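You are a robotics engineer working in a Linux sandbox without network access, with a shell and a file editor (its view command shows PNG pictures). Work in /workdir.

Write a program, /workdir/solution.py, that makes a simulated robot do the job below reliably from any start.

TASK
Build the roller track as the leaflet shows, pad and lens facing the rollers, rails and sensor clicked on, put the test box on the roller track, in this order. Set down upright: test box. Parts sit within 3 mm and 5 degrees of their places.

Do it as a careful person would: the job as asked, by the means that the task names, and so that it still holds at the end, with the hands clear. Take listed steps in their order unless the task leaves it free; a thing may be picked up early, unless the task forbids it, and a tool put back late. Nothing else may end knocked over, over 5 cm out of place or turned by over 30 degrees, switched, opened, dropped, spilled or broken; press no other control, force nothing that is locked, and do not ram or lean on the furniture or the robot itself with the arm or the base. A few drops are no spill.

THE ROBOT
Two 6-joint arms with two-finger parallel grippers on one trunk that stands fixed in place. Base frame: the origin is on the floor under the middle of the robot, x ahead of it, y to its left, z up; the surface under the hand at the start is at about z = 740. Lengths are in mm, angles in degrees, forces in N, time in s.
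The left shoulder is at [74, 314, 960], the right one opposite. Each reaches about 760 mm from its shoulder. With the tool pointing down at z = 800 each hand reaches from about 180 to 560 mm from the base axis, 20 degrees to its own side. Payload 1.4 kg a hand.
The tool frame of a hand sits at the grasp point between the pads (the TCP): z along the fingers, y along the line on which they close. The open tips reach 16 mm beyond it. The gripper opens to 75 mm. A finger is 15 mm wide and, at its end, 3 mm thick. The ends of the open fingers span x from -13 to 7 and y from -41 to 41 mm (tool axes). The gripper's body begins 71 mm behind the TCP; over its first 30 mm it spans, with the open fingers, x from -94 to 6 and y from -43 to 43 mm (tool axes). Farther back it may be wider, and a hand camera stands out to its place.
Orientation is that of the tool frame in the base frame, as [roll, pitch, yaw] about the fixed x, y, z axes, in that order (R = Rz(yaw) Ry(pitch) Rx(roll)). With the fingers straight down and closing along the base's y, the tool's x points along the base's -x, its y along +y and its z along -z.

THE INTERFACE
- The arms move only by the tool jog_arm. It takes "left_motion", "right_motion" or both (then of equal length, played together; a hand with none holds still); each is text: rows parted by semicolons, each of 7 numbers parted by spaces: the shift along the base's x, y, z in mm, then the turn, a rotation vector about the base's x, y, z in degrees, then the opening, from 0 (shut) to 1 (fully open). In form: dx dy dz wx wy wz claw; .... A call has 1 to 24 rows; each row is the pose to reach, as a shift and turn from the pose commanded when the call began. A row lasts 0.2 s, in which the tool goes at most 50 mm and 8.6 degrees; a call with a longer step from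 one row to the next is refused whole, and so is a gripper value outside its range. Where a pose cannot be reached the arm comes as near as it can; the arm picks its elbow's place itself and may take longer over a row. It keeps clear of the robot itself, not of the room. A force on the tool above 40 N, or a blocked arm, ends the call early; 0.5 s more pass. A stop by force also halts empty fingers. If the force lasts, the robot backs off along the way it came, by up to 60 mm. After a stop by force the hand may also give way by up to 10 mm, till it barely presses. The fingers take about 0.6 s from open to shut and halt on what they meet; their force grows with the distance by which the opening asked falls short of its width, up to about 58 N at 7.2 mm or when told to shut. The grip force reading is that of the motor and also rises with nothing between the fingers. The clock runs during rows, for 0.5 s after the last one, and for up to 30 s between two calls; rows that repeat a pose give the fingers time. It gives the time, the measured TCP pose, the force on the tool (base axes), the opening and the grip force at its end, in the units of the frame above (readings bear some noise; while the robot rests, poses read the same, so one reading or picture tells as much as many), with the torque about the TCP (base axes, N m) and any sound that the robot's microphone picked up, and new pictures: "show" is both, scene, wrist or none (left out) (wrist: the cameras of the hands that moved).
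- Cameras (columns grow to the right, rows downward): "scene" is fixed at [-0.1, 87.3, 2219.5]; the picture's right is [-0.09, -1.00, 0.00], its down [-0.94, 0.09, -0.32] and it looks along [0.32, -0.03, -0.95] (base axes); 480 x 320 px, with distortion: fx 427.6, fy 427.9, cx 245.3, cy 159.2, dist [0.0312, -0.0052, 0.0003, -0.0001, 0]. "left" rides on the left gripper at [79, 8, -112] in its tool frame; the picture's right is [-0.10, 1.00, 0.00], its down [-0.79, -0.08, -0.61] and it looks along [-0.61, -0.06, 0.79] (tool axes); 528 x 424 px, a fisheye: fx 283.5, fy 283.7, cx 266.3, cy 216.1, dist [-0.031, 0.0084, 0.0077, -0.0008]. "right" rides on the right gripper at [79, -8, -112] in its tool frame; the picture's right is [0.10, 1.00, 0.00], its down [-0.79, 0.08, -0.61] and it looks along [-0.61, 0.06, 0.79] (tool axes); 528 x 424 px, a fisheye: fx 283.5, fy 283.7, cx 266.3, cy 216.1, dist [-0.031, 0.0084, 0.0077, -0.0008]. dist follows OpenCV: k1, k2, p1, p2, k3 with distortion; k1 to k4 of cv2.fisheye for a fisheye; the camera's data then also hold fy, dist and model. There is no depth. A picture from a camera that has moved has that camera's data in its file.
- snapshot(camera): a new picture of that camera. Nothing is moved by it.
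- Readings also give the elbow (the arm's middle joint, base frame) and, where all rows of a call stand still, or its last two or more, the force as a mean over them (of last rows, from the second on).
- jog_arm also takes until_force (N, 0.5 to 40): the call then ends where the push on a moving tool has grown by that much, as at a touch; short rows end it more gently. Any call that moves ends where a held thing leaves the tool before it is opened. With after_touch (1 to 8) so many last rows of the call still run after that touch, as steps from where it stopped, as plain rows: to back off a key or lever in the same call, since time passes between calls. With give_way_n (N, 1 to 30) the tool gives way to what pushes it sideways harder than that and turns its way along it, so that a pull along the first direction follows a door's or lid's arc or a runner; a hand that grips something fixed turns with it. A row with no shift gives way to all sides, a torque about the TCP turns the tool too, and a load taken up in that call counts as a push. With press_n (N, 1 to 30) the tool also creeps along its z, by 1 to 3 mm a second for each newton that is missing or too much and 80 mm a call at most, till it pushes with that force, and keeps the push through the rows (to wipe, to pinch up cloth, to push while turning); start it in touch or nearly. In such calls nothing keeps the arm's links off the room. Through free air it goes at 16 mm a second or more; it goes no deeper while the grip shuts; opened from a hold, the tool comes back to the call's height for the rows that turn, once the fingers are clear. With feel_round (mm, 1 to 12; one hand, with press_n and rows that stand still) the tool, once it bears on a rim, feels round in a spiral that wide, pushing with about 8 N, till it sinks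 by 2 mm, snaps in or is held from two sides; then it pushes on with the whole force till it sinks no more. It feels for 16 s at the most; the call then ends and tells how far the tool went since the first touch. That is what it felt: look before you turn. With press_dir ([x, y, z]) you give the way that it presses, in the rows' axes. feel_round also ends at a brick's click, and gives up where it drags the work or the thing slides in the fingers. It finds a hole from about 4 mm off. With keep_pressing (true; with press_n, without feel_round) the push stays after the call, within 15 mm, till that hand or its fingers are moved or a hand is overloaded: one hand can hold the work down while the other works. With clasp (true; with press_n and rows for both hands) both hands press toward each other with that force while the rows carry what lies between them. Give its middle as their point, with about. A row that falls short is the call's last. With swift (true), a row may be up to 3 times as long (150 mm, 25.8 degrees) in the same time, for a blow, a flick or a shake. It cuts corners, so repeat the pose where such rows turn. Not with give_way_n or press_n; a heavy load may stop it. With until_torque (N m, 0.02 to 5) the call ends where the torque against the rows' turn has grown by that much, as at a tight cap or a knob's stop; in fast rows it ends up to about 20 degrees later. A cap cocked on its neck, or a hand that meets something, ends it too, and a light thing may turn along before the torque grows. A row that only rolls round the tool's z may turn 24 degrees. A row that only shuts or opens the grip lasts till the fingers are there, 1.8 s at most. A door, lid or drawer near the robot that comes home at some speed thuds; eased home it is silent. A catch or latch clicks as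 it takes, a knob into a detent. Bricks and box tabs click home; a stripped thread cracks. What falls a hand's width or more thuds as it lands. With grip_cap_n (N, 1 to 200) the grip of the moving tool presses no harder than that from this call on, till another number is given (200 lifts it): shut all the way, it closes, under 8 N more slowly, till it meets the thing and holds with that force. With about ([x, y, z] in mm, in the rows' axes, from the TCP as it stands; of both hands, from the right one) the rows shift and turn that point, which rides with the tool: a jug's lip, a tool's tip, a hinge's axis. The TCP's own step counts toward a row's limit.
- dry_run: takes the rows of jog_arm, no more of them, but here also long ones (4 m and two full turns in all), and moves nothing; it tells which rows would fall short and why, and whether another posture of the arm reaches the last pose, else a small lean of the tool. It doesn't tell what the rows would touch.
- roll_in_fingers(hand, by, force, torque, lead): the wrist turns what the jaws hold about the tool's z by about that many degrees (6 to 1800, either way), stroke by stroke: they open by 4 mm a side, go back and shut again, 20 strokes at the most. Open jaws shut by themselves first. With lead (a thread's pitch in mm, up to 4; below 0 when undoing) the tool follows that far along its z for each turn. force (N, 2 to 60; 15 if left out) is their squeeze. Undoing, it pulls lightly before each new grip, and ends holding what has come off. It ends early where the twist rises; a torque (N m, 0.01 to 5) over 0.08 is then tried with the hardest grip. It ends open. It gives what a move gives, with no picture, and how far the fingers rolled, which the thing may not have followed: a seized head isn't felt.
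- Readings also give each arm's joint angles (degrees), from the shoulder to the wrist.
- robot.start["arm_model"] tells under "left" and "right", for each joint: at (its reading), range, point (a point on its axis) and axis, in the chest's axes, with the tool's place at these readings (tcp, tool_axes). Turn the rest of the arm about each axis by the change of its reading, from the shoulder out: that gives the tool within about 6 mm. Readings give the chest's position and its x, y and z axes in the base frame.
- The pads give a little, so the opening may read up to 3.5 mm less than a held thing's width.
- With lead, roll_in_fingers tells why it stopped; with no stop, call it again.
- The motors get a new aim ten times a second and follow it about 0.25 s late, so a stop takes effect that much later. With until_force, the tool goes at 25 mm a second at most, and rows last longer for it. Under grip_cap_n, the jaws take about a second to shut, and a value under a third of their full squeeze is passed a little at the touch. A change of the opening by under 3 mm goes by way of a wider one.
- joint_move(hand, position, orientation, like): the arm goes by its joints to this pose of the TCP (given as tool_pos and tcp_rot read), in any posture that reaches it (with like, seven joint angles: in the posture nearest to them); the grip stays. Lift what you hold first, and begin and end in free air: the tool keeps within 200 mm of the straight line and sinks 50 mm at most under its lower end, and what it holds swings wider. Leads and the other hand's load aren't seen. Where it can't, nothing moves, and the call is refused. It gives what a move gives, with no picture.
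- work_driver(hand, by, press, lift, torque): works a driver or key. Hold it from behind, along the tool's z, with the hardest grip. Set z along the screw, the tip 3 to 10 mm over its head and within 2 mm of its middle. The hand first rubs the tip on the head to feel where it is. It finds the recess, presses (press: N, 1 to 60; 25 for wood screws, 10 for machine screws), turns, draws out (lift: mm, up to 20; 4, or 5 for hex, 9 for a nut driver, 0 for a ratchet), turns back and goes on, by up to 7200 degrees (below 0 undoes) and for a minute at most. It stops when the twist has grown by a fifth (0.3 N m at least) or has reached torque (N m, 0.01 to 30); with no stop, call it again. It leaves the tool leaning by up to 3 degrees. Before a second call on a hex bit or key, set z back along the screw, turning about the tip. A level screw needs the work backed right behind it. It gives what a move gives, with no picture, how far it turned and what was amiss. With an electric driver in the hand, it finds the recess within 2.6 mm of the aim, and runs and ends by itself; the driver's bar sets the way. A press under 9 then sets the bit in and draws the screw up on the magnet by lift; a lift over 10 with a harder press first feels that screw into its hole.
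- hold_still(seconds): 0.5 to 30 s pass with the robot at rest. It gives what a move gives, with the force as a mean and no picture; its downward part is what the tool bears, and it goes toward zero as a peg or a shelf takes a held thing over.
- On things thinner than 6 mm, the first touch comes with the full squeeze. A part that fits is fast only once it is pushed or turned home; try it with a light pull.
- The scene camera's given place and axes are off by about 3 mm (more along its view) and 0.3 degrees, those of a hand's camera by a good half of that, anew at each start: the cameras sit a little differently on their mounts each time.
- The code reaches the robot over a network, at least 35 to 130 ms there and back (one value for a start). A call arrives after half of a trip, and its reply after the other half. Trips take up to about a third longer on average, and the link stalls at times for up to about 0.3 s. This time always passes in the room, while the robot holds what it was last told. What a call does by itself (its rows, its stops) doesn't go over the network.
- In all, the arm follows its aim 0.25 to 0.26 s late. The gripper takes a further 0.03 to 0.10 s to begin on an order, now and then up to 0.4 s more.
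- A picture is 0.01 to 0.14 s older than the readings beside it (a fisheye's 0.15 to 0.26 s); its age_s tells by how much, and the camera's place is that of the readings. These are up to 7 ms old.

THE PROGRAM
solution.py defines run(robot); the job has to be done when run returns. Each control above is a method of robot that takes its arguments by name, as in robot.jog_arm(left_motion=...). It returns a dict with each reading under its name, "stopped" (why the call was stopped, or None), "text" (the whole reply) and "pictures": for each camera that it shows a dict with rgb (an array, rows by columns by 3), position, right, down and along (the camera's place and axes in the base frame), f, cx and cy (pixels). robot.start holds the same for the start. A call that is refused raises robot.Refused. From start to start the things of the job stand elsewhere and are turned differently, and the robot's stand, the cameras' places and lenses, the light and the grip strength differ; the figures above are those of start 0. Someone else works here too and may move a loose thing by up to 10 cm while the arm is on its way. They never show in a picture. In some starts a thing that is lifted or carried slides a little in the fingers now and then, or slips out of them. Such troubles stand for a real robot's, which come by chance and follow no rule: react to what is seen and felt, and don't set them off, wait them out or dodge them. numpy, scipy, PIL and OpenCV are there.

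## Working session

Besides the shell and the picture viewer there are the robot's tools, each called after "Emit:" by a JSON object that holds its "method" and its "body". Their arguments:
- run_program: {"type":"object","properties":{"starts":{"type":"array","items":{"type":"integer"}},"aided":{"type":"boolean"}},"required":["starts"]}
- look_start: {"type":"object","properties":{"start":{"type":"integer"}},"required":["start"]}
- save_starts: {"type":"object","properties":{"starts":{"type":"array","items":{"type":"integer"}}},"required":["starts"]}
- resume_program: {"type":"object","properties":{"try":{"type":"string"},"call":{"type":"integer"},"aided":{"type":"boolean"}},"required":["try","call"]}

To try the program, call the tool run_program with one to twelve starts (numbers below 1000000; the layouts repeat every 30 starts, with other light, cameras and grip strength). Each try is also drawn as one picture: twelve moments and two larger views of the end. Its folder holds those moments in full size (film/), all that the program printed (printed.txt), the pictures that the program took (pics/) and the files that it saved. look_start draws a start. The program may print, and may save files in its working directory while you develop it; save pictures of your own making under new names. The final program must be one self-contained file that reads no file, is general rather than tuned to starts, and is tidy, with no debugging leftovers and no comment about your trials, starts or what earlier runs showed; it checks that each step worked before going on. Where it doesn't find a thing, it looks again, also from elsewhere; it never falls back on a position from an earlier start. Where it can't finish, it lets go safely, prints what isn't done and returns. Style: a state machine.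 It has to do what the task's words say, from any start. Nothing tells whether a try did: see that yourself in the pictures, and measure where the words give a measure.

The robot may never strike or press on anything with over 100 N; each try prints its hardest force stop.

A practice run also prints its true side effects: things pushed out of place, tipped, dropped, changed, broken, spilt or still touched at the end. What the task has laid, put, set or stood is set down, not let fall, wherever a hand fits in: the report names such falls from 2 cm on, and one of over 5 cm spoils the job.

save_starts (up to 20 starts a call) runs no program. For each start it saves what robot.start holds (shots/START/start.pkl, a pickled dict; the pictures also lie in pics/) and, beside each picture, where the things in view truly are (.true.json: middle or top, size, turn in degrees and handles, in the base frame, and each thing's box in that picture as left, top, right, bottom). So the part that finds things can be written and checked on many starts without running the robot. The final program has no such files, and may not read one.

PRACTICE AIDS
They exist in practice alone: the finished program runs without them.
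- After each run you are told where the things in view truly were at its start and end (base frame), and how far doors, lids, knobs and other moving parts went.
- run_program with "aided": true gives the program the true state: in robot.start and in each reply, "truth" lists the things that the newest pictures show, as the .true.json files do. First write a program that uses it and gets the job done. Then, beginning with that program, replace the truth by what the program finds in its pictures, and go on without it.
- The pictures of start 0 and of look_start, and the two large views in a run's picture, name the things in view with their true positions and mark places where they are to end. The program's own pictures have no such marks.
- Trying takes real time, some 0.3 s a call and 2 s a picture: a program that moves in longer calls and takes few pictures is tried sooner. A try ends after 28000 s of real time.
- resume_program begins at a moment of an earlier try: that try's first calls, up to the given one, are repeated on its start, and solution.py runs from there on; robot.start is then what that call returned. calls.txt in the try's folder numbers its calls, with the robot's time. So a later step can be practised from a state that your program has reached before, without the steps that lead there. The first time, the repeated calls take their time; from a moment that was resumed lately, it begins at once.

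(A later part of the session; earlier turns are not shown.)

```bash
cd /workdir/dev; sed -n 301,540p src/p5*
```

```text
        return self.rest[2, 3] > TABLE + 150

    def totals(self):
        return self.start.cost.min(0) + self.end.cost.min(0) + self.end.grasps[2]

    def bound(self):
        return self.totals().min()

    def settle(self, limit):
        """Chooses the grasp and gives its cost, or infinity if that is not below the limit.

        grasp is the tool in the axes of the held part, pick the tool in those of the part as it lies now.
        place is the pose of the part while it is still held at the end, rest its pose once it is let go.
        """
        while True:
            totals = self.totals()
            g = totals.argmin()
            if totals[g] >= limit:
                return np.inf
            if self.start.firm(g) and self.end.firm(g):
                break
        self.grasp, self.width = self.end.grasps[0][g], self.end.grasps[1][g]
        self.opening = opening_for(self.thing.kind, self.width)
        self.pick, place = inv(self.thing.T) @ self.start.tool(g), self.end.tool(g) @ inv(self.grasp)
        self.rest, feet = facing_like(self.thing.kind, self.end.T, place), self.thing.kind.feet
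        self.place = pose((carry(self.rest, feet) - carry(place, feet)).mean(0)) @ place
        return totals[g]


def cheapest(chains, limit=1000.0):
    """Of chains (extra cost, moves) the first move of the cheapest, and the chain's cost."""
    best = None
    bounds = [extra + sum(move.bound() for move in moves) for extra, moves in chains]
    for i in np.argsort(bounds):
        if bounds[i] >= limit:
            break
        total, moves = chains[i]
        for k, move in enumerate(moves):
            total += move.settle(limit - total - sum(later.bound() for later in moves[k + 1:]))
            if total >= limit:
                break
        else:
            best, limit = moves[0], total
    return best, limit


REGRASP_COST = 30.0
RISK = 250.0    # the cost from which a grip on a toppled part is not tried
HANDY = np.array([330, 0, TABLE])


def plan_move(site, things, seat=None):
    """The next move that brings one of the things to the seat, or None. Without a seat it is put by at a free spot."""
    direct, stances = [], {}
    seat, aside = (dict(leaflet_steps())[things[0].kind][0], True) if seat is None else (seat, False)
    for thing in things:
        obstacles = site.obstacles(without=thing)
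        starts = [Stance(site, hand, thing, thing.T, obstacles, slants_of(thing.kind)) for hand in SIDE]
        ends = [Stance(site, hand, thing, site.frame @ seat, obstacles, cants_of(thing.kind)) for hand in SIDE]
        stances[thing] = starts, ends
        direct += [(8.0 * thing.misses, [Move(thing, start, end, seat)]) for start, end in zip(starts, ends)]
    best, limit = cheapest([] if aside else direct)
    if limit < REGRASP_COST:
        return best
    thing = min(things, key=lambda t: min(start.cost.min() for start in stances[t][0]) + 8.0 * t.misses)
    starts, ends = stances[thing]
    chains = []
    for T, crowding in site.spots(thing):
        there = [Stance(site, hand, thing, T, starts[0].obstacles) for hand in SIDE]
        crowding += REGRASP_COST + (norm(T[:3, 3] - thing.T[:3, 3]) + norm(T[:2, 3] - site.frame[:2, 3])) / 200
        chains += [(crowding, [Move(thing, starts[i], there[i], None), Move(thing, there[j], ends[j], seat)])
                   for i in (0, 1) for j in (0, 1)]
    return cheapest(chains, limit)[0] or best


def pickings(site, thing, T, obstacles, slants=((0, 0, 0),)):
    """For each hand, a move that only grips a part at pose T."""
    stances = [Stance(site, hand, thing, T, obstacles, slants, grasps_at(thing.kind, T)) for hand in SIDE]
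    return [Move(thing, stance, stance, None) for stance in stances]


def picking_cost(site, thing):
    moves = pickings(site, thing, thing.T, site.obstacles(without=thing), slants_of(thing.kind))
    return cheapest([(0, [move]) for move in moves])[1] / 2


def gets_hemmed_in(site, thing):
    """Whether a part beside the frame is much harder to pick up once the track is built that far."""
    if not site.on_table(thing) or norm(thing.T[:2, 3] - site.frame[:2, 3]) > 260:
        return False
    later = picking_cost(site.built_up_to(thing.kind), thing)
    log('   hemmed', thing.kind.name, round(later), later > 30 and round(picking_cost(site, thing)))
    return later > 30 and later > picking_cost(site, thing) + 15


def plan_ending(site, move, held, seat=None):
    """The move as it can end with the part as it is now held: in the seat, else at a free spot. Or None."""
    thing, grasps = move.thing, (inv(held)[None], np.array([move.width]), np.zeros(1))
    obstacles = site.obstacles(without=thing)

    def ending(T, seat, *slants):
        end = Stance(site, move.hand, thing, T, obstacles, *slants, grasps=grasps)
        return [Move(thing, end, end, seat)]

    seated = seat is not None and cheapest([(0, ending(site.frame @ seat, seat, cants_of(thing.kind)))], 400)[0]
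    return seated or cheapest([(crowding + norm(T[:3, 3] - move.rest[:3, 3]) / 50, ending(T, None))
                               for T, crowding in site.spots(thing)])[0]


def plan_taking(site, thing, T, giver, tool, opening, limit=1000.0):
    """The move by which the other hand takes a part that the giver's tool holds at pose T, and its cost."""
    site = copy.copy(site)
    site.waiting = arm_solids(giver, tool, opening)
    stance = Stance(site, OTHER[giver], thing, T, site.obstacles(without=thing))
    return cheapest([(0, [Move(thing, stance, stance, None)])], limit)


def moves_from(site, thing, grasps, slants=((0, 0, 0),)):
    """A function that gives each hand's move of a part from where it is to a pose."""
    obstacles = site.obstacles(without=thing)
    starts = [Stance(site, hand, thing, thing.T, obstacles, slants, grasps) for hand in SIDE]
    return lambda T: [Move(thing, start, Stance(site, start.hand, thing, T, obstacles, grasps=grasps), None) for start in starts]


def plan_standing(site, thing):
    """The move by which one hand stands the sensor up, or first lays it where there is more room for that."""
    moves_to, spots = moves_from(site, thing, LYING_GRASPS[SENSOR], slants_of(SENSOR)), site.spots(thing)
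    lie = raised(SENSOR.nearest_side(thing.T), -SENSOR.half[2])
    direct, _ = cheapest([(crowding, [move]) for T, crowding in spots for move in moves_to(T)], RISK / 2)
    return direct or cheapest([(crowding, [move, Move(thing, move.end, then.end, None)])
                               for T, crowding in spots for move, then in zip(moves_to(T @ lie), moves_to(T))], RISK)[0]


def plan_offering(site, thing):
    """The move that holds a toppled part out half upright, for the other hand to take."""
    moves_to, best, limit = moves_from(site, thing, LYING_GRASPS[thing.kind]), None, RISK
    half_way = pose(R=rot(rvec(thing.kind.nearest_side(thing.T)[:3, :3]) / 2))
    offers = [move for x, yaw in grid([300, 380], range(0, 360, 15)) for move in moves_to(flat(x, 0, yaw, TABLE + 210) @ half_way)]
    for move in sorted(offers, key=Move.bound):
        cost = move.settle(limit)
        if cost < limit:
            taking, more = plan_taking(site, thing, move.place, move.hand, move.place @ move.grasp, move.opening, limit - cost)
            if taking:
                best, limit = move, cost + more
    log('   righting', limit)
    return best


def plan_tipping(site, thing):
    """The move that lets a part that is upside down tip onto its side, from just over the table."""
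    kind, obstacles, chains = thing.kind, site.obstacles(without=thing), []
    moves_to = moves_from(site, thing, grasps_at(kind, turn(x=180)))
    spots = sorted(site.spots(thing), key=lambda spot: 30 * spot[1] + norm(spot[0][:3, 3] - HANDY))
    for (T, crowding), fall, lie in ((spot, *side) for spot in spots[:60] for side in zip(kind.falls, kind.lies[1:])):
        ground, lean = raised(T, -kind.half[2]), turn(*np.sign(fall) * 130)
        lean = raised(lean, 10 - carry(lean, kind.skin)[:, 2].min())
        chains += [(3 * crowding, list(pair)) for pair in product(moves_to(ground @ lean), pickings(site, thing, ground @ lie, obstacles))]
    return cheapest(chains)[0]


def plan_dragging(site, thing):
    """The move by which shut fingertips draw a part to where it can be gripped, or at least has more room."""
    kind, obstacles, balls, chains = thing.kind, site.obstacles(without=thing), part_balls(thing.kind), []
    axis = np.abs(thing.T[2, :3]).argmax()
    top = np.eye(3)[axis] * np.sign(thing.T[2, axis]) * kind.half
    along, yaw, lean = grid(span(kind.half.max() - 30, 40), range(0, 360, 30), span(45, 15)).T[..., None]
    tips = pose(carry(thing.T, top + along * kind.length), rot(yaw * (0, 0, 1)) @ rot(lean * (0, 1, 0)) @ DOWN)
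    moves_to = moves_from(site, thing, (inv(thing.T) @ tips @ inv(SHUT_TIPS), np.zeros(len(tips)), np.abs(along[:, 0]) / 8))
    for yaw, distance in grid(range(0, 360, 30), [30, 60, 100, 150]):
        way = pose(np.outer(np.linspace(0, distance, 12), rot((0, 0, yaw))[0])) @ thing.T
        room = obstacles.distances(carry(way, balls[:, :3]), balls[:, 3], slice(1, None)).min(1)
        if room.min() > min(room[0], 3) - 2 and site.bears(carry(way[-1], balls[:, :3])):
            moves, hope = moves_to(way[-1]), min(room[-1], 50) - norm(way[-1, :3, 3] - HANDY) / 4
            chains += [(distance / 15, list(pair)) for pair in product(moves, pickings(site, thing, way[-1], obstacles))]
            chains += [(RISK - hope, [move]) for move in moves]
    return cheapest(chains)[0]


def plan_rescue(site, thing):
    """The next move that helps a part that has toppled or leans back on its foot, or None."""
    up = thing.T[2, 2]
    return (up > 0.5 and plan_move(site, [thing]) or up < -0.5 and plan_tipping(site, thing)
            or abs(up) < 0.9 and (plan_standing if thing.kind is SENSOR else plan_offering)(site, thing)
            or plan_dragging(site, thing))


def parking(hand, eye):
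    """A pose beside the robot in which the arm hides the least of the table from a camera at eye."""
    side, table = SIDE[hand], grid(range(200, 700, 40), span(560, 40), [TABLE + 30])
    tools = tool_of(hand, grid(side * np.arange(75, 136, 15), [280], [206], [0], [0], [0]))
    middles, radii = robot_balls(hand, tools, gripper_balls(FULL_OPENING)[-12:])
    rays = (table - eye) / norm(table - eye)[:, None]
    hidden = (norm(np.cross((middles - eye)[:, :, None], rays)) < radii[:, None] + 15).any(1).sum(1)
    return tools[np.argmin(hidden + 2 * np.arange(len(tools)))]


def viewpoint(site, point, distance, hands=tuple(SIDE), unlike=(), length=(0, 0, 0)):
    """The hand and the tool pose from which a hand camera has a steep, free view of a point, with a length across it."""
    options, obstacles, trunk = [], site.obstacles(wary=30), Obstacles([(np.eye(4), ROBOT_SOLIDS, 1)])
    for hand, stretch in product(hands, (1, 1.3, 1.7)):
        toward = point - shoulder(hand)
        R = tool_of(hand, grid([np.degrees(np.arctan2(toward[1], toward[0]))], [0], [0], range(-30, 76, 15), [0], span(100, 20)))
        rays = R[:, :3, :3] @ GAZE
        tools = pose(point - stretch * distance * rays - R[:, :3, :3] @ MOUNT[hand][:3, 3], R[:, :3, :3])
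        u, lines = posture_of(hand, tools), np.linspace(point + np.outer((-1, 0, 1), length), point - stretch * distance * rays[:, None], 12, axis=2)
        costs = (20 * (trunk.distances(lines, 15).min(-1) < 0).sum(1) + 60 * (1 + rays[:, 2]) + np.maximum(20 - joint_room(hand, u), 0) ** 2 / 10 + np.abs(u[:, 5]) / 50
                 + sum(30 * np.exp(-(norm(rays - ray) / 0.3) ** 2) for ray in unlike) + 60 * (stretch - 1)
                 + np.abs(R[:, :3, 0] @ length) / 10 + obstacles.cost(*robot_balls(hand, tools, gripper_balls(FULL_OPENING))))
        options += [(cost, hand, T) for cost, T, room in zip(costs, tools, joint_room(hand, u)) if room > 3 and cost < np.inf]
    if not options:
        raise Trouble('there is no place to look from')
    return min(options, key=lambda option: option[0])[1:]


def route(hand, start, end, balls, obstacles):
    """A path between two tool poses, as a function of the fraction: arched as much as it takes to stay clear."""
    u0, u1 = posture_of(hand, start), posture_of(hand, end)

    def joints(s, arch):
        return joints_of(hand, u0 + s[:, None] * (u1 - u0) + np.sin(np.pi * s[:, None]).clip(0) ** 0.8 * [0, *arch, 0, 0, 0])

    def rating(arch):
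        q = joints(np.linspace(0, 1, 25), arch)
        room = obstacles.distances(*robot_balls(hand, tool_at(hand, within_limits(q)), balls))
        wished = np.minimum(np.maximum(obstacles.wish + 10, 22), np.minimum(room[0], room[-1]) - 2)
        return min((room - wished).min(), room_in(q[1:-1]).min() - 1, 0)

    ratings = {}
    for arch in sorted(map(tuple, grid([0, -50, 40, -110], [0, 25, 55, 100, 160])), key=norm):
        ratings[arch] = rating(arch)
        if ratings[arch] == 0:
            break
    arch = max(ratings, key=ratings.get)
    return lambda s: tool_at(hand, within_limits(joints(s, arch)))
```

```bash
cd /workdir/dev; cat src/p6*
```

```text
# ---------------------------------------------------------------------------------------------
# Finding things anywhere on the table. A pattern is a list of layers (heights, weighted points):
# the points are laid over a map of the picture, as it would fall on planes at those heights.
# ---------------------------------------------------------------------------------------------

HUES = {'blue': (116, 40, 0.25), 'yellow': (-80, 14, 0.42), 'orange': (-33, 19, 0.4), 'brown': (-52, 19, 0.14),
        'green': (-140, 40, 0.2)}     # hue, its spread and the least saturation, all against the table's grey


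def ramp(value, middle, width):
    return np.clip(0.5 + (value - middle) / width, 0, 1)


def colours(view):
    """For each colour that matters, how surely each pixel has it."""
    if view.colours:
        return view.colours
    level = np.log((view.smooth + 4) / (view.grey + 4))
    red, blue = level[..., 0] - level[..., 1], level[..., 2] - level[..., 1]
    hue, saturation = np.degrees(np.arctan2(blue, red)), np.hypot(red, blue)
    maps = {name: ramp(-np.abs(hue - middle), -spread, 8) * ramp(saturation, least, least / 2)
            for name, (middle, spread, least) in HUES.items()}
    maps['dark'] = ramp(-level.max(2), 0.95, 0.3)
    maps['grey'] = ramp(-saturation, -0.25, 0.1)
    weakest, square = view.smooth.min(2), np.ones((21, 21))
    maps['ink'] = ramp(1 - weakest / np.maximum(cv2.morphologyEx(weakest, cv2.MORPH_CLOSE, square), 1), 0.22, 0.25)
    maps['bright'] = ramp(weakest / np.maximum(cv2.morphologyEx(weakest, cv2.MORPH_OPEN, square[:7, :7]), 1), 1.15, 0.3)
    view.colours.update(maps)
    return maps


def weighted(points, total):
    return np.c_[points, np.full(len(points), total / len(points))]


def patch(x0, x1, y0, y1, step=1.5):
    return grid(np.arange(x0 + step / 2, x1, step), np.arange(y0 + step / 2, y1, step))


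def block_pattern(half, height, rim=9):
    """A block shows its colour all over its footprint, at every height, and not around it."""
    x, y, z = half
    around = patch(-x - rim, x + rim, -y - rim, y + rim)
    around = around[(np.abs(around) > (x + 1, y + 1)).any(1)]
    return [((height - z + 2, height + z - 1), np.vstack([weighted(patch(-x, x, -y, y), 1), weighted(around, -0.6)]))]


def bars(x0, x1, ys, total, width=10):
    return weighted(np.vstack([patch(x0, x1, y - width / 2, y + width / 2) for y in ys]), total)


def leaflet_pattern():
    """The title and the eight drawings are inked, the rows between them are blank."""
    drawings = [a + offset for a in (-155, -52, 52, 155) for offset in span(28, 4)]
    gaps, row = [a + offset for a in (-103, 0, 103) for offset in span(4, 2)], span(200, 4)
    rows = [(272, row[row < 8], 0.2), (272, row[row > 30], -0.2), (290, row, -0.1), (218, row, -0.15),
            (180, drawings, 0.4), (138, row, -0.2), (102, row[row > -45], -0.15), (50, drawings, 0.4), (75, gaps, -0.1)]
    slant = np.radians(LEAFLET_SLANT)
    return [([b * np.sin(slant)], weighted(grid(a, [b * np.cos(slant)]), total)) for b, a, total in rows]


LEAFLET_SLANT = 55.0
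FRAME_PATTERN = [([PLATE_TOP], np.vstack([bars(-156, 187, (-67, 67), 1), bars(-156, 187, (-48, 48), -0.5),
                                          bars(-186, -162, (-67, 67), -0.15), bars(193, 217, (-67, 67), -0.15)])),
                 ([17], weighted(np.vstack([patch(x - 7, x + 7, -50, 50) for x in (-143, 135)]), 0.3))]
CRADLE_PATTERN = [([8, 28], np.vstack([bars(-145, 145, (-69, 69), 1, 14), bars(-145, 145, (-95, 95), -0.6),
                                       bars(-170, -150, (-69, 69), -0.2), bars(150, 170, (-69, 69), -0.2)]))]


def pattern_scores(view, image, pattern, yaws, area, cell):
    """The pattern's score at every yaw and every cell of an area (middle, reach), and the cells."""
    border = int(max(norm(points[:, :2]).max() for _, points in pattern) / cell) + 1
    xs, ys = (middle + span(reach + border * cell, cell) for middle, reach in zip(*area))
    cells = grid(xs, ys, [TABLE]).reshape(len(xs), len(ys), 3)
    size = fft.next_fast_len(len(xs), True), fft.next_fast_len(len(ys), True)
    spectra = np.zeros((len(yaws), size[0], size[1] // 2 + 1), np.complex64)
    for heights, points in pattern:
        planes = [view.pixels(cells + (0, 0, height)) for height in heights]
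        layer = fft.rfft2(np.mean([sample(image, uv) * view.sees(uv) for uv in planes], 0, np.float32), size)
        for spectrum, yaw in zip(spectra, yaws):
            index = np.rint(-points[:, :2] @ rot((0, 0, yaw))[:2, :2].T / cell).astype(int)
            kernel = np.bincount(np.ravel_multi_index(index.T, size, 'wrap'), points[:, 2], size[0] * size[1])
            spectrum += layer * fft.rfft2(kernel.reshape(size).astype(np.float32))
    inner = np.s_[border:len(xs) - border, border:len(ys) - border]
    return fft.irfft2(spectra, size)[(..., *inner)], cells[inner]


def match_pattern(view, image, pattern, yaws, area, count=1):
    """The best few places of a pattern as (score, pose on the table)."""
    scores, cells = pattern_scores(view, image, pattern, yaws, area, 5.0)
    found = []
    for _ in range(count):
        k, i, j = np.unravel_index(scores.argmax(), scores.shape)
        scores[:, norm(cells - cells[i, j]) < 15] = -1
        close = yaws[k] + (yaws[1] - yaws[0]) * span(1, 0.25)
        fine, places = pattern_scores(view, image, pattern, close, (cells[i, j, :2], (12, 12)), 2.0)
        k, i, j = np.unravel_index(fine.argmax(), fine.shape)
        found.append((float(fine.max()), flat(*places[i, j, :2], close[k])))
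    return sorted(found, key=lambda result: -result[0])


def levelled(T, like):
    """T with the height and the tilt of another pose."""
    return displaced(like, difference(like, T) * [1, 1, 0, 0, 0, 1])


def fit_on_table(view, shape, candidates):
    """Of some rough poses of a big shape, the one whose edges fit best, and that fit."""
    results = []
    for T in candidates:
        expected = inv(view.T) @ T
        fit = refine(view, shape, expected, expected, expected, (8, 8, 0.5, 0.1, 0.1, 3), sigmas=(2, 1.4, 1, 0.7, 0.7))
        results.append((levelled(view.T @ fit.M, T), fit))
    return max(results, key=lambda result: result[1].share)


def shown(view, M, points, others):
    """The pixels of points of a shape at pose M in camera axes, and which of them nothing else hides."""
    P = carry(M, points)
    free = view.sees(view.project(P))
    for other, M_other in others:
        free &= ~other.hides(inv(M_other)[:3, 3], carry(inv(M_other), P), 1.5)
    return view.project(P), free


def colour_share(view, kind, T, others=()):
    """How much of the picture's area that a part at pose T would fill has the part's colour."""
    M = inv(view.T) @ T
    uv, free = shown(view, M, kind.skin, others)
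    rays = inv(M)[:3, 3] - kind.skin
    areas = np.maximum((rays * kind.normals).sum(1), 0) / norm(rays) ** 3 * free
    share = sample(colours(view)[kind.colour], uv[None])[0] @ areas / max(areas.sum(), 1e-12)
    log('      colour', kind.colour, round(share, 2), free.sum())
    return share


def mark_rating(view, kind, T, others=()):
    """From -0.5 to 0.5 for each mark in sight: how well it agrees with a pose."""
    M, rating = inv(view.T) @ T, 0
    for colour, points in kind.marks:
        uv, free = shown(view, M, points, others)
        free &= ~Shape([centred(*kind.half)]).hides(inv(M)[:3, 3], points, -0.45)
        rating += (sample(colours(view)[colour], uv[None])[0] - 0.5) @ free / max(free.sum(), len(points) / 2)
    return rating


def block_of(thing, margin=0):
    return thing.T, -thing.kind.half - margin, thing.kind.half + margin


def known_blocks(site, but=None):
    """The blocks that fill all that is on the map and has a colour."""
    blocks = [(site.leaflet, (-212, 0, 0), (212, 297, 0)), (site.cradle, (-148, -81, 0), (148, 81, 38))]
    blocks += [block_of(thing, 3) for thing in site.things if thing is not but and thing.kind is not ROLLER]
    return [block for block in blocks if block[0] is not None and block[0] is not but]


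def find_frame(view):
    found = match_pattern(view, colours(view)['bright'], FRAME_PATTERN, range(0, 360, 4), ((480, 0), (250, 400)), 3)
    T, fit = fit_on_table(view, FRAME, [T @ flip for _, T in found for flip in (np.eye(4), flat(31, 0, 180, 0))])
    return T if fit.good(0.4, 200) else None


def find_leaflet(view):
    (score, T), = match_pattern(view, colours(view)['ink'], leaflet_pattern(), range(-135, -44, 6), ((650, 0), (300, 500)))
    return T @ turn(x=LEAFLET_SLANT) if score > 0.25 else None


def find_cradle(view, area):
    (score, T), = match_pattern(view, colours(view)['brown'], CRADLE_PATTERN, range(-90, 90, 4), area)
    return T if score > 0.3 else None


def count_rollers(site, view):
    """Maps the rollers in the cradle; an empty slot shows wood."""
    for T in site.slots(site.cradle):
        uv = view.pixels(carry(T, grid([-3, 0, 3], span(45, 5), [2])))
        blue, brown = (sample(colours(view)[colour], uv[None]).mean() for colour in ('blue', 'brown'))
        kind = BRAKE if blue > 0.5 else ROLLER if brown < 0.4 else None
        if kind in site.missing() and view.sees(uv).mean() > 0.8:
            site.things.append(Thing(kind, T))


def find_block(view, kind, area, lie=None):
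    """The best place for a part by its colour, and the score of that place. It stands on the table unless a lie is given."""
    lie = kind.lies[0] if lie is None else lie
    half, yaws = np.abs(np.rint(lie[:3, :3])) @ kind.half, range(0, 180, int(min(600 / kind.half.max(), 30)))
    pattern = block_pattern(half, lie[2, 3])
    (score, T), = match_pattern(view, colours(view)[kind.colour] - 0.35, pattern, yaws, area)
    return T @ lie, score


def take_stock(site, view):
    """Adds to the map what it lacks and the view shows."""
    if site.frame is None:
        site.frame = find_frame(view)
    if site.leaflet is None:
        site.leaflet = find_leaflet(view)
    if site.frame is None:
        return
    if site.cradle is None or any(kind.round for kind in site.missing()):
        T = find_cradle(view.without(known_blocks(site, site.cradle)), site.work_area())
        if T is not None and view.sees(view.pixels(np.array(site.slots(T))[:, :3, 3])).all():
            site.things = [thing for thing in site.things if not site.rests_in(site.cradle, thing)]
            site.cradle = T
            count_rollers(site, view)
    for kind in site.missing():
        if not kind.round:
            rest, dropped = view.without(known_blocks(site)), kind in site.dropped
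            T, score = max((find_block(rest, kind, site.work_area(), lie) for lie in kind.lies[:None if dropped else 1]),
                           key=lambda found: found[1])
            log('found', kind.name, round(score, 2), T[:2, 3], round(yaw_of(T)))
            if score > (0.28 if dropped else 0.36):
                site.things.append(Thing(kind, T))
                if dropped:
                    site.things[-1].doubt()


# ---------------------------------------------------------------------------------------------
# Finding a part that has slipped out: it may stand, lie or lean anyhow
# ---------------------------------------------------------------------------------------------

def tiles_of(half):
    """The middles of tiles that cover a block, and their outward normals weighted by their areas."""
    counts = np.clip(np.rint(half / 2.5), 3, 16).astype(int)
    steps = [(2 * np.arange(n) + 1 - n) / n * h for n, h in zip(counts, half)]
    middles = np.vstack([grid(*steps[:axis], [-half[axis], half[axis]], *steps[axis + 1:]) for axis in range(3)])
    return middles, np.trunc(middles / half) * counts / half


class Hunt:
    """Seeks a part around its last place in one view, by its patch of colour and by what it can rest on."""
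    CELL, REACH = 5.0, 130

    def __init__(self, site, view, thing):
        self.view, self.kind, self.centre = view, thing.kind, np.r_[thing.T[:2, 3], TABLE]
        kind, obstacles, around = thing.kind, site.obstacles(thing), span(self.REACH + thing.kind.half.max(), self.CELL)
        near = obstacles.distances(self.centre[None], 0) < 1.4 * around[-1]
        cells = (self.centre + grid(around, around, np.arange(-10, 130, self.CELL))).reshape(len(around), len(around), -1, 3)
        self.corner, self.room = cells[0, 0, 0], np.array([obstacles.distances(row[..., None, :], 0, near).min(-1) for row in cells])

        solid = cells[(self.room < 0) & (cells[..., 2] > TABLE + 4) & view.sees(view.pixels(cells))]
        depths = np.full(view.free.shape, 9999, np.float32)
        np.minimum.at(depths, tuple(np.rint(view.pixels(solid)).astype(int).T[::-1]), norm(solid - view.T[:3, 3]))
        self.depths = cv2.erode(depths, np.ones((5, 5)))

        maps, unexplained = colours(view), view.without(known_blocks(site, thing)).free
        image = np.minimum(np.maximum(maps[kind.colour], 0.4 * maps['dark']) - 0.4, 0.1 + unexplained) * view.free
        self.image = np.pad(cv2.GaussianBlur(image.astype(np.float32), (0, 0), 1.5)[1:-1, 1:-1], 1)

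        hull = grid(*(np.linspace(-h, h, int(h / 5) + 2) for h in kind.half))
        self.hull, self.tiles = hull[(np.abs(hull) == kind.half).sum(1) > 1], tiles_of(kind.half)
        if kind is STOP:
            self.hull = np.vstack([self.hull, grid([-11], [-44, 0, 44], [-1, 25])])

    def unrest(self, T):
        """For a stack of poses: by how much the part lacks support or cuts into things."""
        points, sides = carry(T, self.hull), rot(np.arange(0, 360, 45)[:, None] * (0, 0, 1))[:, :, 0]
        gaps = ndimage.map_coordinates(self.room, ((points - self.corner) / self.CELL).T, order=1, mode='nearest').T
        on_side = (points - T[:, None, :3, 3]) @ sides.T > 0
        return np.maximum(np.where(on_side, gaps[..., None], 99).min(1).max(1), -gaps.min(1))

    def cover(self, T):
        """For a stack of poses: how much of its colour the part covers in the picture, less what else it covers."""
        points = carry(T, self.tiles[0])
        rays, uv = self.view.T[:3, 3] - points, self.view.pixels(points)
        areas = np.maximum((rays @ T[:, :3, :3] * self.tiles[1]).sum(-1), 0) / norm(rays) ** 3
        return (sample(self.image, uv) * (norm(rays) < sample(self.depths, uv) + 12) * areas).sum(-1)

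    def breed(self):
        """Random poses, bred toward those that cover much and can rest; with their scores, the best first."""
        kind, random, herd = self.kind, np.random.default_rng(0), []
        levels = (0, 0, 0), (ROLLER_TOP, ROLLER_TOP, 0), (10, 35, 1.5), (35, 65, 1.5)
        for lie, (low, high, slant) in product(kind.lies[:2] + kind.lies[3:4], levels):
            places = self.centre + random.uniform((-self.REACH, -self.REACH, low), (self.REACH, self.REACH, high), (3000, 3))
            tilts = slant * kind.stride[3:] * random.normal(size=(3000, 3))
            T = pose(places, rot(random.uniform(0, 360, (3000, 1)) * (0, 0, 1))) @ lie @ pose(R=rot(tilts))
            herd += list(T[np.argsort(-self.cover(T))[:2]])
        herd, variance = np.array(herd), np.tile(np.diag(kind.stride ** 2), (len(herd), 1, 1))
        for strictness in np.geomspace(0.003, 0.03, 24):
            steps = random.normal(size=(len(herd), 70, 6)) @ np.linalg.cholesky(variance).swapaxes(1, 2)
            T = (herd[:, None] @ twist(steps)).reshape(-1, 4, 4)
            covers = self.cover(T)
            scores = (covers / max(covers.max(), 1e-9) - strictness * np.maximum(self.unrest(T) - 2, 0)).reshape(len(herd), -1)
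            elite = np.take_along_axis(steps, np.argsort(-scores)[:, :10, None], 1)
            herd, variance = herd @ twist(elite.mean(1)), 0.55 * variance + 0.045 * elite.swapaxes(1, 2) @ elite
        return sorted(zip(scores.max(1), herd), key=lambda found: -found[0])

    def guesses(self):
        """The best few poses that differ, each rolled all round its length, which a patch of colour hardly tells."""
        kind, kept = self.kind, []
        for score, T in self.breed():
            if len(kept) < 3 and all(norm(T[:3, 3] - other[:3, 3]) > 6 or abs(kind.length @ (T.T @ other)[:3, :3] @ kind.length) < 0.97
                                     for _, other in kept):
                kept.append((score, T))
        return [(score, T @ turn(*roll * kind.length) @ turn(*flip * np.roll(kind.length, 1)))
                for score, T in kept for roll in np.arange(0, 360, 22.5) for flip in (0, 180)[:1 + kind.front]]


def rested(kind, T):
    """A pose, put exactly on the table if the part nearly stands or lies on it."""
    lie = kind.nearest_lie(T)
    exact = flat(*T[:2, 3], yaw_of(T @ inv(lie))) @ lie
    return exact if abs(T[2, 3] - exact[2, 3]) < 8 and np.abs(T[2, :3] - exact[2, :3]) @ kind.half < 8 else T
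```

```bash
cd /workdir/dev; cat src/p7*
```

```text
# ---------------------------------------------------------------------------------------------
# Moving about and seeing from the hand
# ---------------------------------------------------------------------------------------------

CAMERA_TURNS = grid([0], [0], [-8, 0, 8], span(6, 0.6), span(6, 0.6), span(3, 1.5))
TABLE_SHIFTS = grid(span(20, 2.5), span(20, 2.5), span(8, 4), [0], [0], span(9, 3))
SEAT_SHIFTS = grid(span(10, 2), span(10, 2), span(14, 2), [0], [0], [0])
AIR_SHIFTS = grid(span(20, 2.5), span(20, 2.5), span(20, 2.5), [0], [0], span(4, 4))
SLIDES = grid(span(14, 2), span(1.5, 1.5), span(12, 2), [0], span(14, 2), [0])


class Worker:
    """The two arms and the map.

    arm is the one at work. held is the pose in its tool of the part that it holds, gripped that pose as it was when
    the fingers shut or the part last slid. giver is the arm that holds a part out for the other to take.
    """

    def __init__(self, robot):
        self.robot, self.site = robot, Site()
        self.arms = {hand: Arm(robot, hand, self.site.sightings[hand]) for hand in SIDE}
        self.arm, self.move, self.held, self.gripped = self.arms['right'], None, None, None
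        self.giver = None

    def load(self):
        return None if self.held is None else self.move.thing

    def travel(self, T, pace=1.0):
        arm, balls = self.arm, gripper_balls(round(max(self.arm.opening, self.arm.claw * FULL_OPENING)))
        if self.load():
            load = part_balls(self.load().kind)
            balls = np.vstack([balls, np.c_[carry(self.held, load[:, :3]), load[:, 3] + 8]])
        arm.follow(route(arm.hand, arm.aim, arm.aim_for(T), balls, self.site.obstacles(self.load())), pace)

    def park(self, hand):
        self.arm = self.arms[hand]
        if not self.arm.parked:
            self.travel(parking(hand, np.array(self.robot.start['pictures']['scene']['position'])))
            self.arm.parked = True

    def take_turn(self, hand):
        if not self.giver:
            self.park(OTHER[hand])
        self.arm = self.arms[hand]

    def look_at(self, point, distance, **wishes):
        hand, T = viewpoint(self.site, point, distance, **wishes)
        self.take_turn(hand)
        self.travel(T)
        if self.arm.claw < 1:
            self.arm.set_opening(FULL_OPENING)
        return self.arm.look()

    def look_over(self, thing, distance, rays):
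        """Looks at a part from another side than along the rays, and adds the new ray to them."""
        half = thing.kind.half
        view = self.look_at(thing.T[:3, 3] + (0, 0, half[2] * (not thing.fallen)), distance + half.max() * thing.fallen,
                            unlike=rays, length=thing.T[:3, :3] @ thing.kind.length * half.max() * thing.fallen)
        rays.append(self.arm.ray())
        return view

    def hiders(self, view, but=()):
        """The shapes that may hide something else in a view, with their poses in the camera's axes."""
        return [(thing.kind.shape, inv(self.arm.mount) @ self.held if thing is self.load() else inv(view.T) @ thing.T)
                for thing in self.site.things if thing not in but]

    def surroundings(self, view, thing):
        return self.hiders(view, [thing]) + [(FRAME, inv(view.T) @ self.site.frame)]

    def fix_on_frame(self, view, wide=True):
        """Finds the camera's true pose from the frame and what is built into it."""
        shape, inside = self.site.model(self.site.frame, self.load())
        expected = inv(view.T) @ self.site.frame
        others = self.hiders(view, inside + [t for t in self.site.things if t is not self.load() and self.site.rests_in(self.site.cradle, t)])
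        starts = [expected] + (search(view, shape, expected, np.eye(4), CAMERA_TURNS, others) if wide else [])
        fit = best_fit(view, shape, starts, expected, inv(self.arm.mount), (6, 6, 6, 2, 2, 2), others)
        if not fit.good(0.5, 80):
            if wide:
                raise Trouble('the frame is not seen')
            return self.fix_on_frame(view)
        self.arm.anchor(view, self.site.frame @ inv(fit.M))

    def fit_standing(self, view, shape, guesses, others):
        """The fit of a shape that stands on the table near one of the guesses."""
        fits = []
        for T in guesses:
            expected, about = inv(view.T) @ T, inv(view.T) @ pose(T[:3, 3])
            starts = [expected] + search(view, shape, expected, about, TABLE_SHIFTS, others, 1 + 2 // len(guesses))
            fits.append(best_fit(view, shape, starts, expected, about, (20, 20, 4, 1, 1, 10), others))
        return max(fits, key=lambda fit: fit.share)

    def find_cradle(self, view):
        site = self.site
        shape, inside = site.model(site.cradle, self.load())
        fit = self.fit_standing(view, shape, [site.cradle], self.hiders(view, inside))
        if not fit.good(0.55, 80):
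            raise Trouble('the cradle is not where it was')
        T = levelled(view.T @ fit.M, site.cradle)
        self.arm.anchor(view, T @ inv(fit.M))
        for roller in inside:
            roller.T = T @ inv(site.cradle) @ roller.T
        site.cradle = T

    def find_by_colour(self, view, thing):
        return find_block(view.without(known_blocks(self.site, thing)), thing.kind, (thing.T[:2, 3], (120, 120)))

    def find_on_table(self, view, thing, wide):
        """Finds a loose part by its edges, and with wide also by its colour all around."""
        kind, others, guesses = thing.kind, self.surroundings(view, thing), [thing.T]
        if wide and upright(thing.T):
            T, score = self.find_by_colour(view, thing)
            log('   colour', round(score, 2), difference(thing.T, T)[:2], round(yaw_of(T) - yaw_of(thing.T)))
            guesses += [T @ turn(z=angle) for angle in ((0, 22.5, 45, 67.5) if kind is SENSOR else (0,))]
        fit = self.fit_standing(view, kind.shape, guesses, others)
        if kind.front and wide and upright(thing.T):
            fit = self.tell_front(view, thing, levelled(view.T @ fit.M, thing.T), others)
        T = levelled(view.T @ fit.M, thing.T)
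        if not (fit.good(0.55, 20) and colour_share(view, kind, view.T @ fit.M, others) > 0.45 and (wide or close(T, thing.T, 7, 4))):
            if wide:
                raise Trouble(f'the {kind.name} is not where it was')
            return self.find_on_table(view, thing, True)
        self.arm.anchor(view, T @ inv(fit.M))
        thing.T = facing_like(kind, T, thing.T)

    def tell_front(self, view, thing, T, others):
        """Of the fits that differ by whole sides of the part, the one that agrees with its mark."""
        kind = thing.kind
        poses = [T @ turn(z=angle) for angle in range(0, 360, 90 if kind is SENSOR else 180)]
        fits = [self.fit_standing(view, kind.shape, [T], others) for T in poses]
        ratings = [fit.share + mark_rating(view, kind, view.T @ fit.M, others)
                   + 0.3 * (thing.sure and close(T, thing.T, 20, 20)) for T, fit in zip(poses, fits)]
        log('   facing', np.array2string(np.array(ratings), precision=2))
        thing.sure = np.diff(sorted(ratings))[-1] > 0.25
        return fits[np.argmax(ratings)]

    def find_fallen(self, view, thing):
        """Finds how a part that has slipped out has come to rest.

        Where the picture leaves a choice, it is level, faces as it did, and has toppled the way that it has moved.
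        """
        kind, others, hunt, options = thing.kind, self.surroundings(view, thing), Hunt(self.site, view, thing), []
        for score, T in hunt.guesses():
            expected = inv(view.T) @ T
            fit = refine(view, kind.shape, expected, expected, expected, kind.stride / 3, others, (3, 2, 1.2, 0.7))
            T = view.T @ fit.M
            if fit.good(0.5, 20) and colour_share(view, kind, T, others) > 0.4:
                lack = max(hunt.unrest(rested(kind, T)[None])[0] - 3, 0)
                lean = T[:3, 2] @ (thing.T[:3, 2] + np.tanh((T - thing.T)[:3, 3] * (1, 1, 0) / 20) / 2)
                likely = 0.1 * level(T) + 0.02 * lean - 0.06 * (T[2, 2] < -0.9 and upright(thing.T)) - lack / 50
                options.append((fit.share + (score + mark_rating(view, kind, T, others)) / 2 + likely, fit.M))
                log('   lie', T[:3, 2], T[:3, 3], '%.2f %.2f %.2f %.1f = %.2f' % (score, fit.share, mark_rating(view, kind, T, others), lack, options[-1][0])) if 'ALL' in globals() else None
        if not options:
            raise Trouble(f'the {kind.name} is not where it fell')
        best, M = max(options, key=lambda option: option[0])
        thing.T = rested(kind, view.T @ M)
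        self.arm.anchor(view, thing.T @ inv(M))
        axes = [0, 2] if kind.front and upright(thing.T) else [2]
        rivals = [rating for rating, other in options if (other * M)[:3, axes].sum(0).min() < 0.5]
        thing.sure = not kind.marks or max(rivals, default=0) < best - 0.15
        thing.fallen = not thing.sure
        log('   lie', thing.T[:3, 2], thing.T[:3, 3], '%.2f %.2f' % (best, max(rivals, default=0)))

    def find_offered(self, view, thing):
        """Finds the camera's true pose from the part that the other hand holds out."""
        view.cover_gripper(inv(self.giver.true()) @ view.T, self.giver.opening)
        shape, expected = thing.kind.shape, inv(view.T) @ thing.T
        starts = [expected] + search(view, shape, expected, expected, AIR_SHIFTS)
        fit = best_fit(view, shape, starts, expected, expected, (12, 12, 12, 3, 3, 3))
        if not (fit.good(0.55, 30) and colour_share(view, thing.kind, view.T @ fit.M) > 0.45):
            raise Trouble(f'the {thing.kind.name} is not seen in the other hand')
        self.arm.anchor(view, thing.T @ inv(fit.M))

    def find_in_holder(self, view, thing, holder):
        """Finds a part in or on the frame or the cradle; the camera's pose is known."""
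        kind, (shape, inside) = thing.kind, self.site.model(holder, thing)
        others = self.hiders(view, inside + [thing]) + [(shape, inv(view.T) @ holder)]
        expected = inv(view.T) @ thing.T
        starts = [expected] + search(view, kind.shape, expected, expected, SEAT_SHIFTS, others, 2)
        lengthwise = 1 if kind is STOP and not view.looks_down_on(thing.T) else 4
        fit = best_fit(view, kind.shape, starts, expected, expected, (3, lengthwise, 3, 2, 2, 2), others, trust=0.2)
        T = view.T @ fit.M
        if not (fit.good(0.35 if kind is ROLLER else 0.5, 15) and colour_share(view, kind, T, others) > 0.4
                or kind is ROLLER and fit.good(0.62, 60)):
            raise Trouble(f'the {kind.name} is not where it should be')
        slot = min(self.site.slots(holder), key=lambda slot: norm(slot[:3, 3] - T[:3, 3]))
        off = carry(inv(slot) @ T, kind.feet)
        sunk = kind.round and np.abs(off[:, ::2]).max() < 7
        thing.T = pose(carry(slot, (0, off[:, 1].mean(), 0)), thing.T[:3, :3]) if sunk else T

    def find(self, view, thing, wide=True):
        """Brings the pose of a part up to date."""
        site = self.site
        if self.giver:
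            self.find_offered(view, thing)
        elif thing.fallen:
            with suppress(Trouble):
                self.fix_on_frame(view)
            self.find_fallen(view, thing)
        elif site.rests_in(site.cradle, thing):
            self.find_cradle(view)
            self.find_in_holder(view, thing, site.cradle)
        elif site.over_frame(thing) and not site.on_table(thing):
            self.fix_on_frame(view, wide)
            self.find_in_holder(view, thing, site.frame)
        elif site.over_frame(thing, 80) and thing.sure and self.hidden(view, thing):
            self.fix_on_frame(view, wide)
        else:
            if site.over_frame(thing, 80):
                with suppress(Trouble):
                    self.fix_on_frame(view, wide)
            self.find_on_table(view, thing, wide)

    def hidden(self, view, thing):
        return shown(view, inv(view.T) @ thing.T, thing.kind.skin, self.surroundings(view, thing))[1].mean() < 0.22

    def neighbours_moved(self, view):
        """Follows the other loose parts near the hand, which someone may have shifted: whether any was."""
        site, moved = self.site, False
        for thing in site.things:
            if thing is not self.move.thing and site.on_table(thing) and norm(thing.T[:2, 3] - view.T[:2, 3]) < 330:
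                T, score = self.find_by_colour(view, thing)
                if score > 0.45 and colour_share(view, thing.kind, thing.T) < 0.3 and norm(T[:2, 3] - thing.T[:2, 3]) > 25:
                    log('   MOVED', thing.kind.name, thing.T[:2, 3], T[:2, 3], round(score, 2))
                    thing.T, thing.sure, moved = T, not thing.kind.front, True
        return moved

    def find_in_hand(self, view, wide):
        """Brings held up to date. Without wide, a part that is too hidden is taken to sit as before."""
        kind, about = self.move.thing.kind, inv(self.arm.mount)
        expected = about @ self.gripped
        others = [(self.site.model(self.site.frame, self.move.thing)[0], inv(view.T) @ self.site.frame)]
        firm = best_fit(view, kind.shape, [about @ self.held], expected, about, (1.8, 1, 1.8, 0.5, 1.4, 0.5), others)
        starts = [firm.M] + search(view, kind.shape, expected, about, SLIDES, others, 2 if wide else 1)
        slid = best_fit(view, kind.shape, starts, expected, about, (5, 1.5, 5, 0.5, 5, 0.5), others)
        better = slid.share > firm.share + 0.04 + 3.5 / (firm.count + 1)
        fit = slid if better and (slid.count > 0.7 * firm.count or not firm.good(0.45, 15)) else firm
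        if fit.good(0.45, 15) and (kind is ROLLER or colour_share(view, kind, view.T @ fit.M, others) > 0.4):
            self.held = self.arm.mount @ fit.M
            self.gripped = self.held if fit is slid else self.gripped
        elif wide:
            raise Trouble(f'the {kind.name} is not seen in the hand')

    def gripping(self, excess=3):
        return self.move.width - 5.5 < self.arm.opening < self.move.width + excess

    def check_grip(self, excess=3):
        if not self.gripping(excess):
            raise Trouble(f'the grip is {self.arm.opening:.1f} mm wide, not {self.move.width:.0f}')
```

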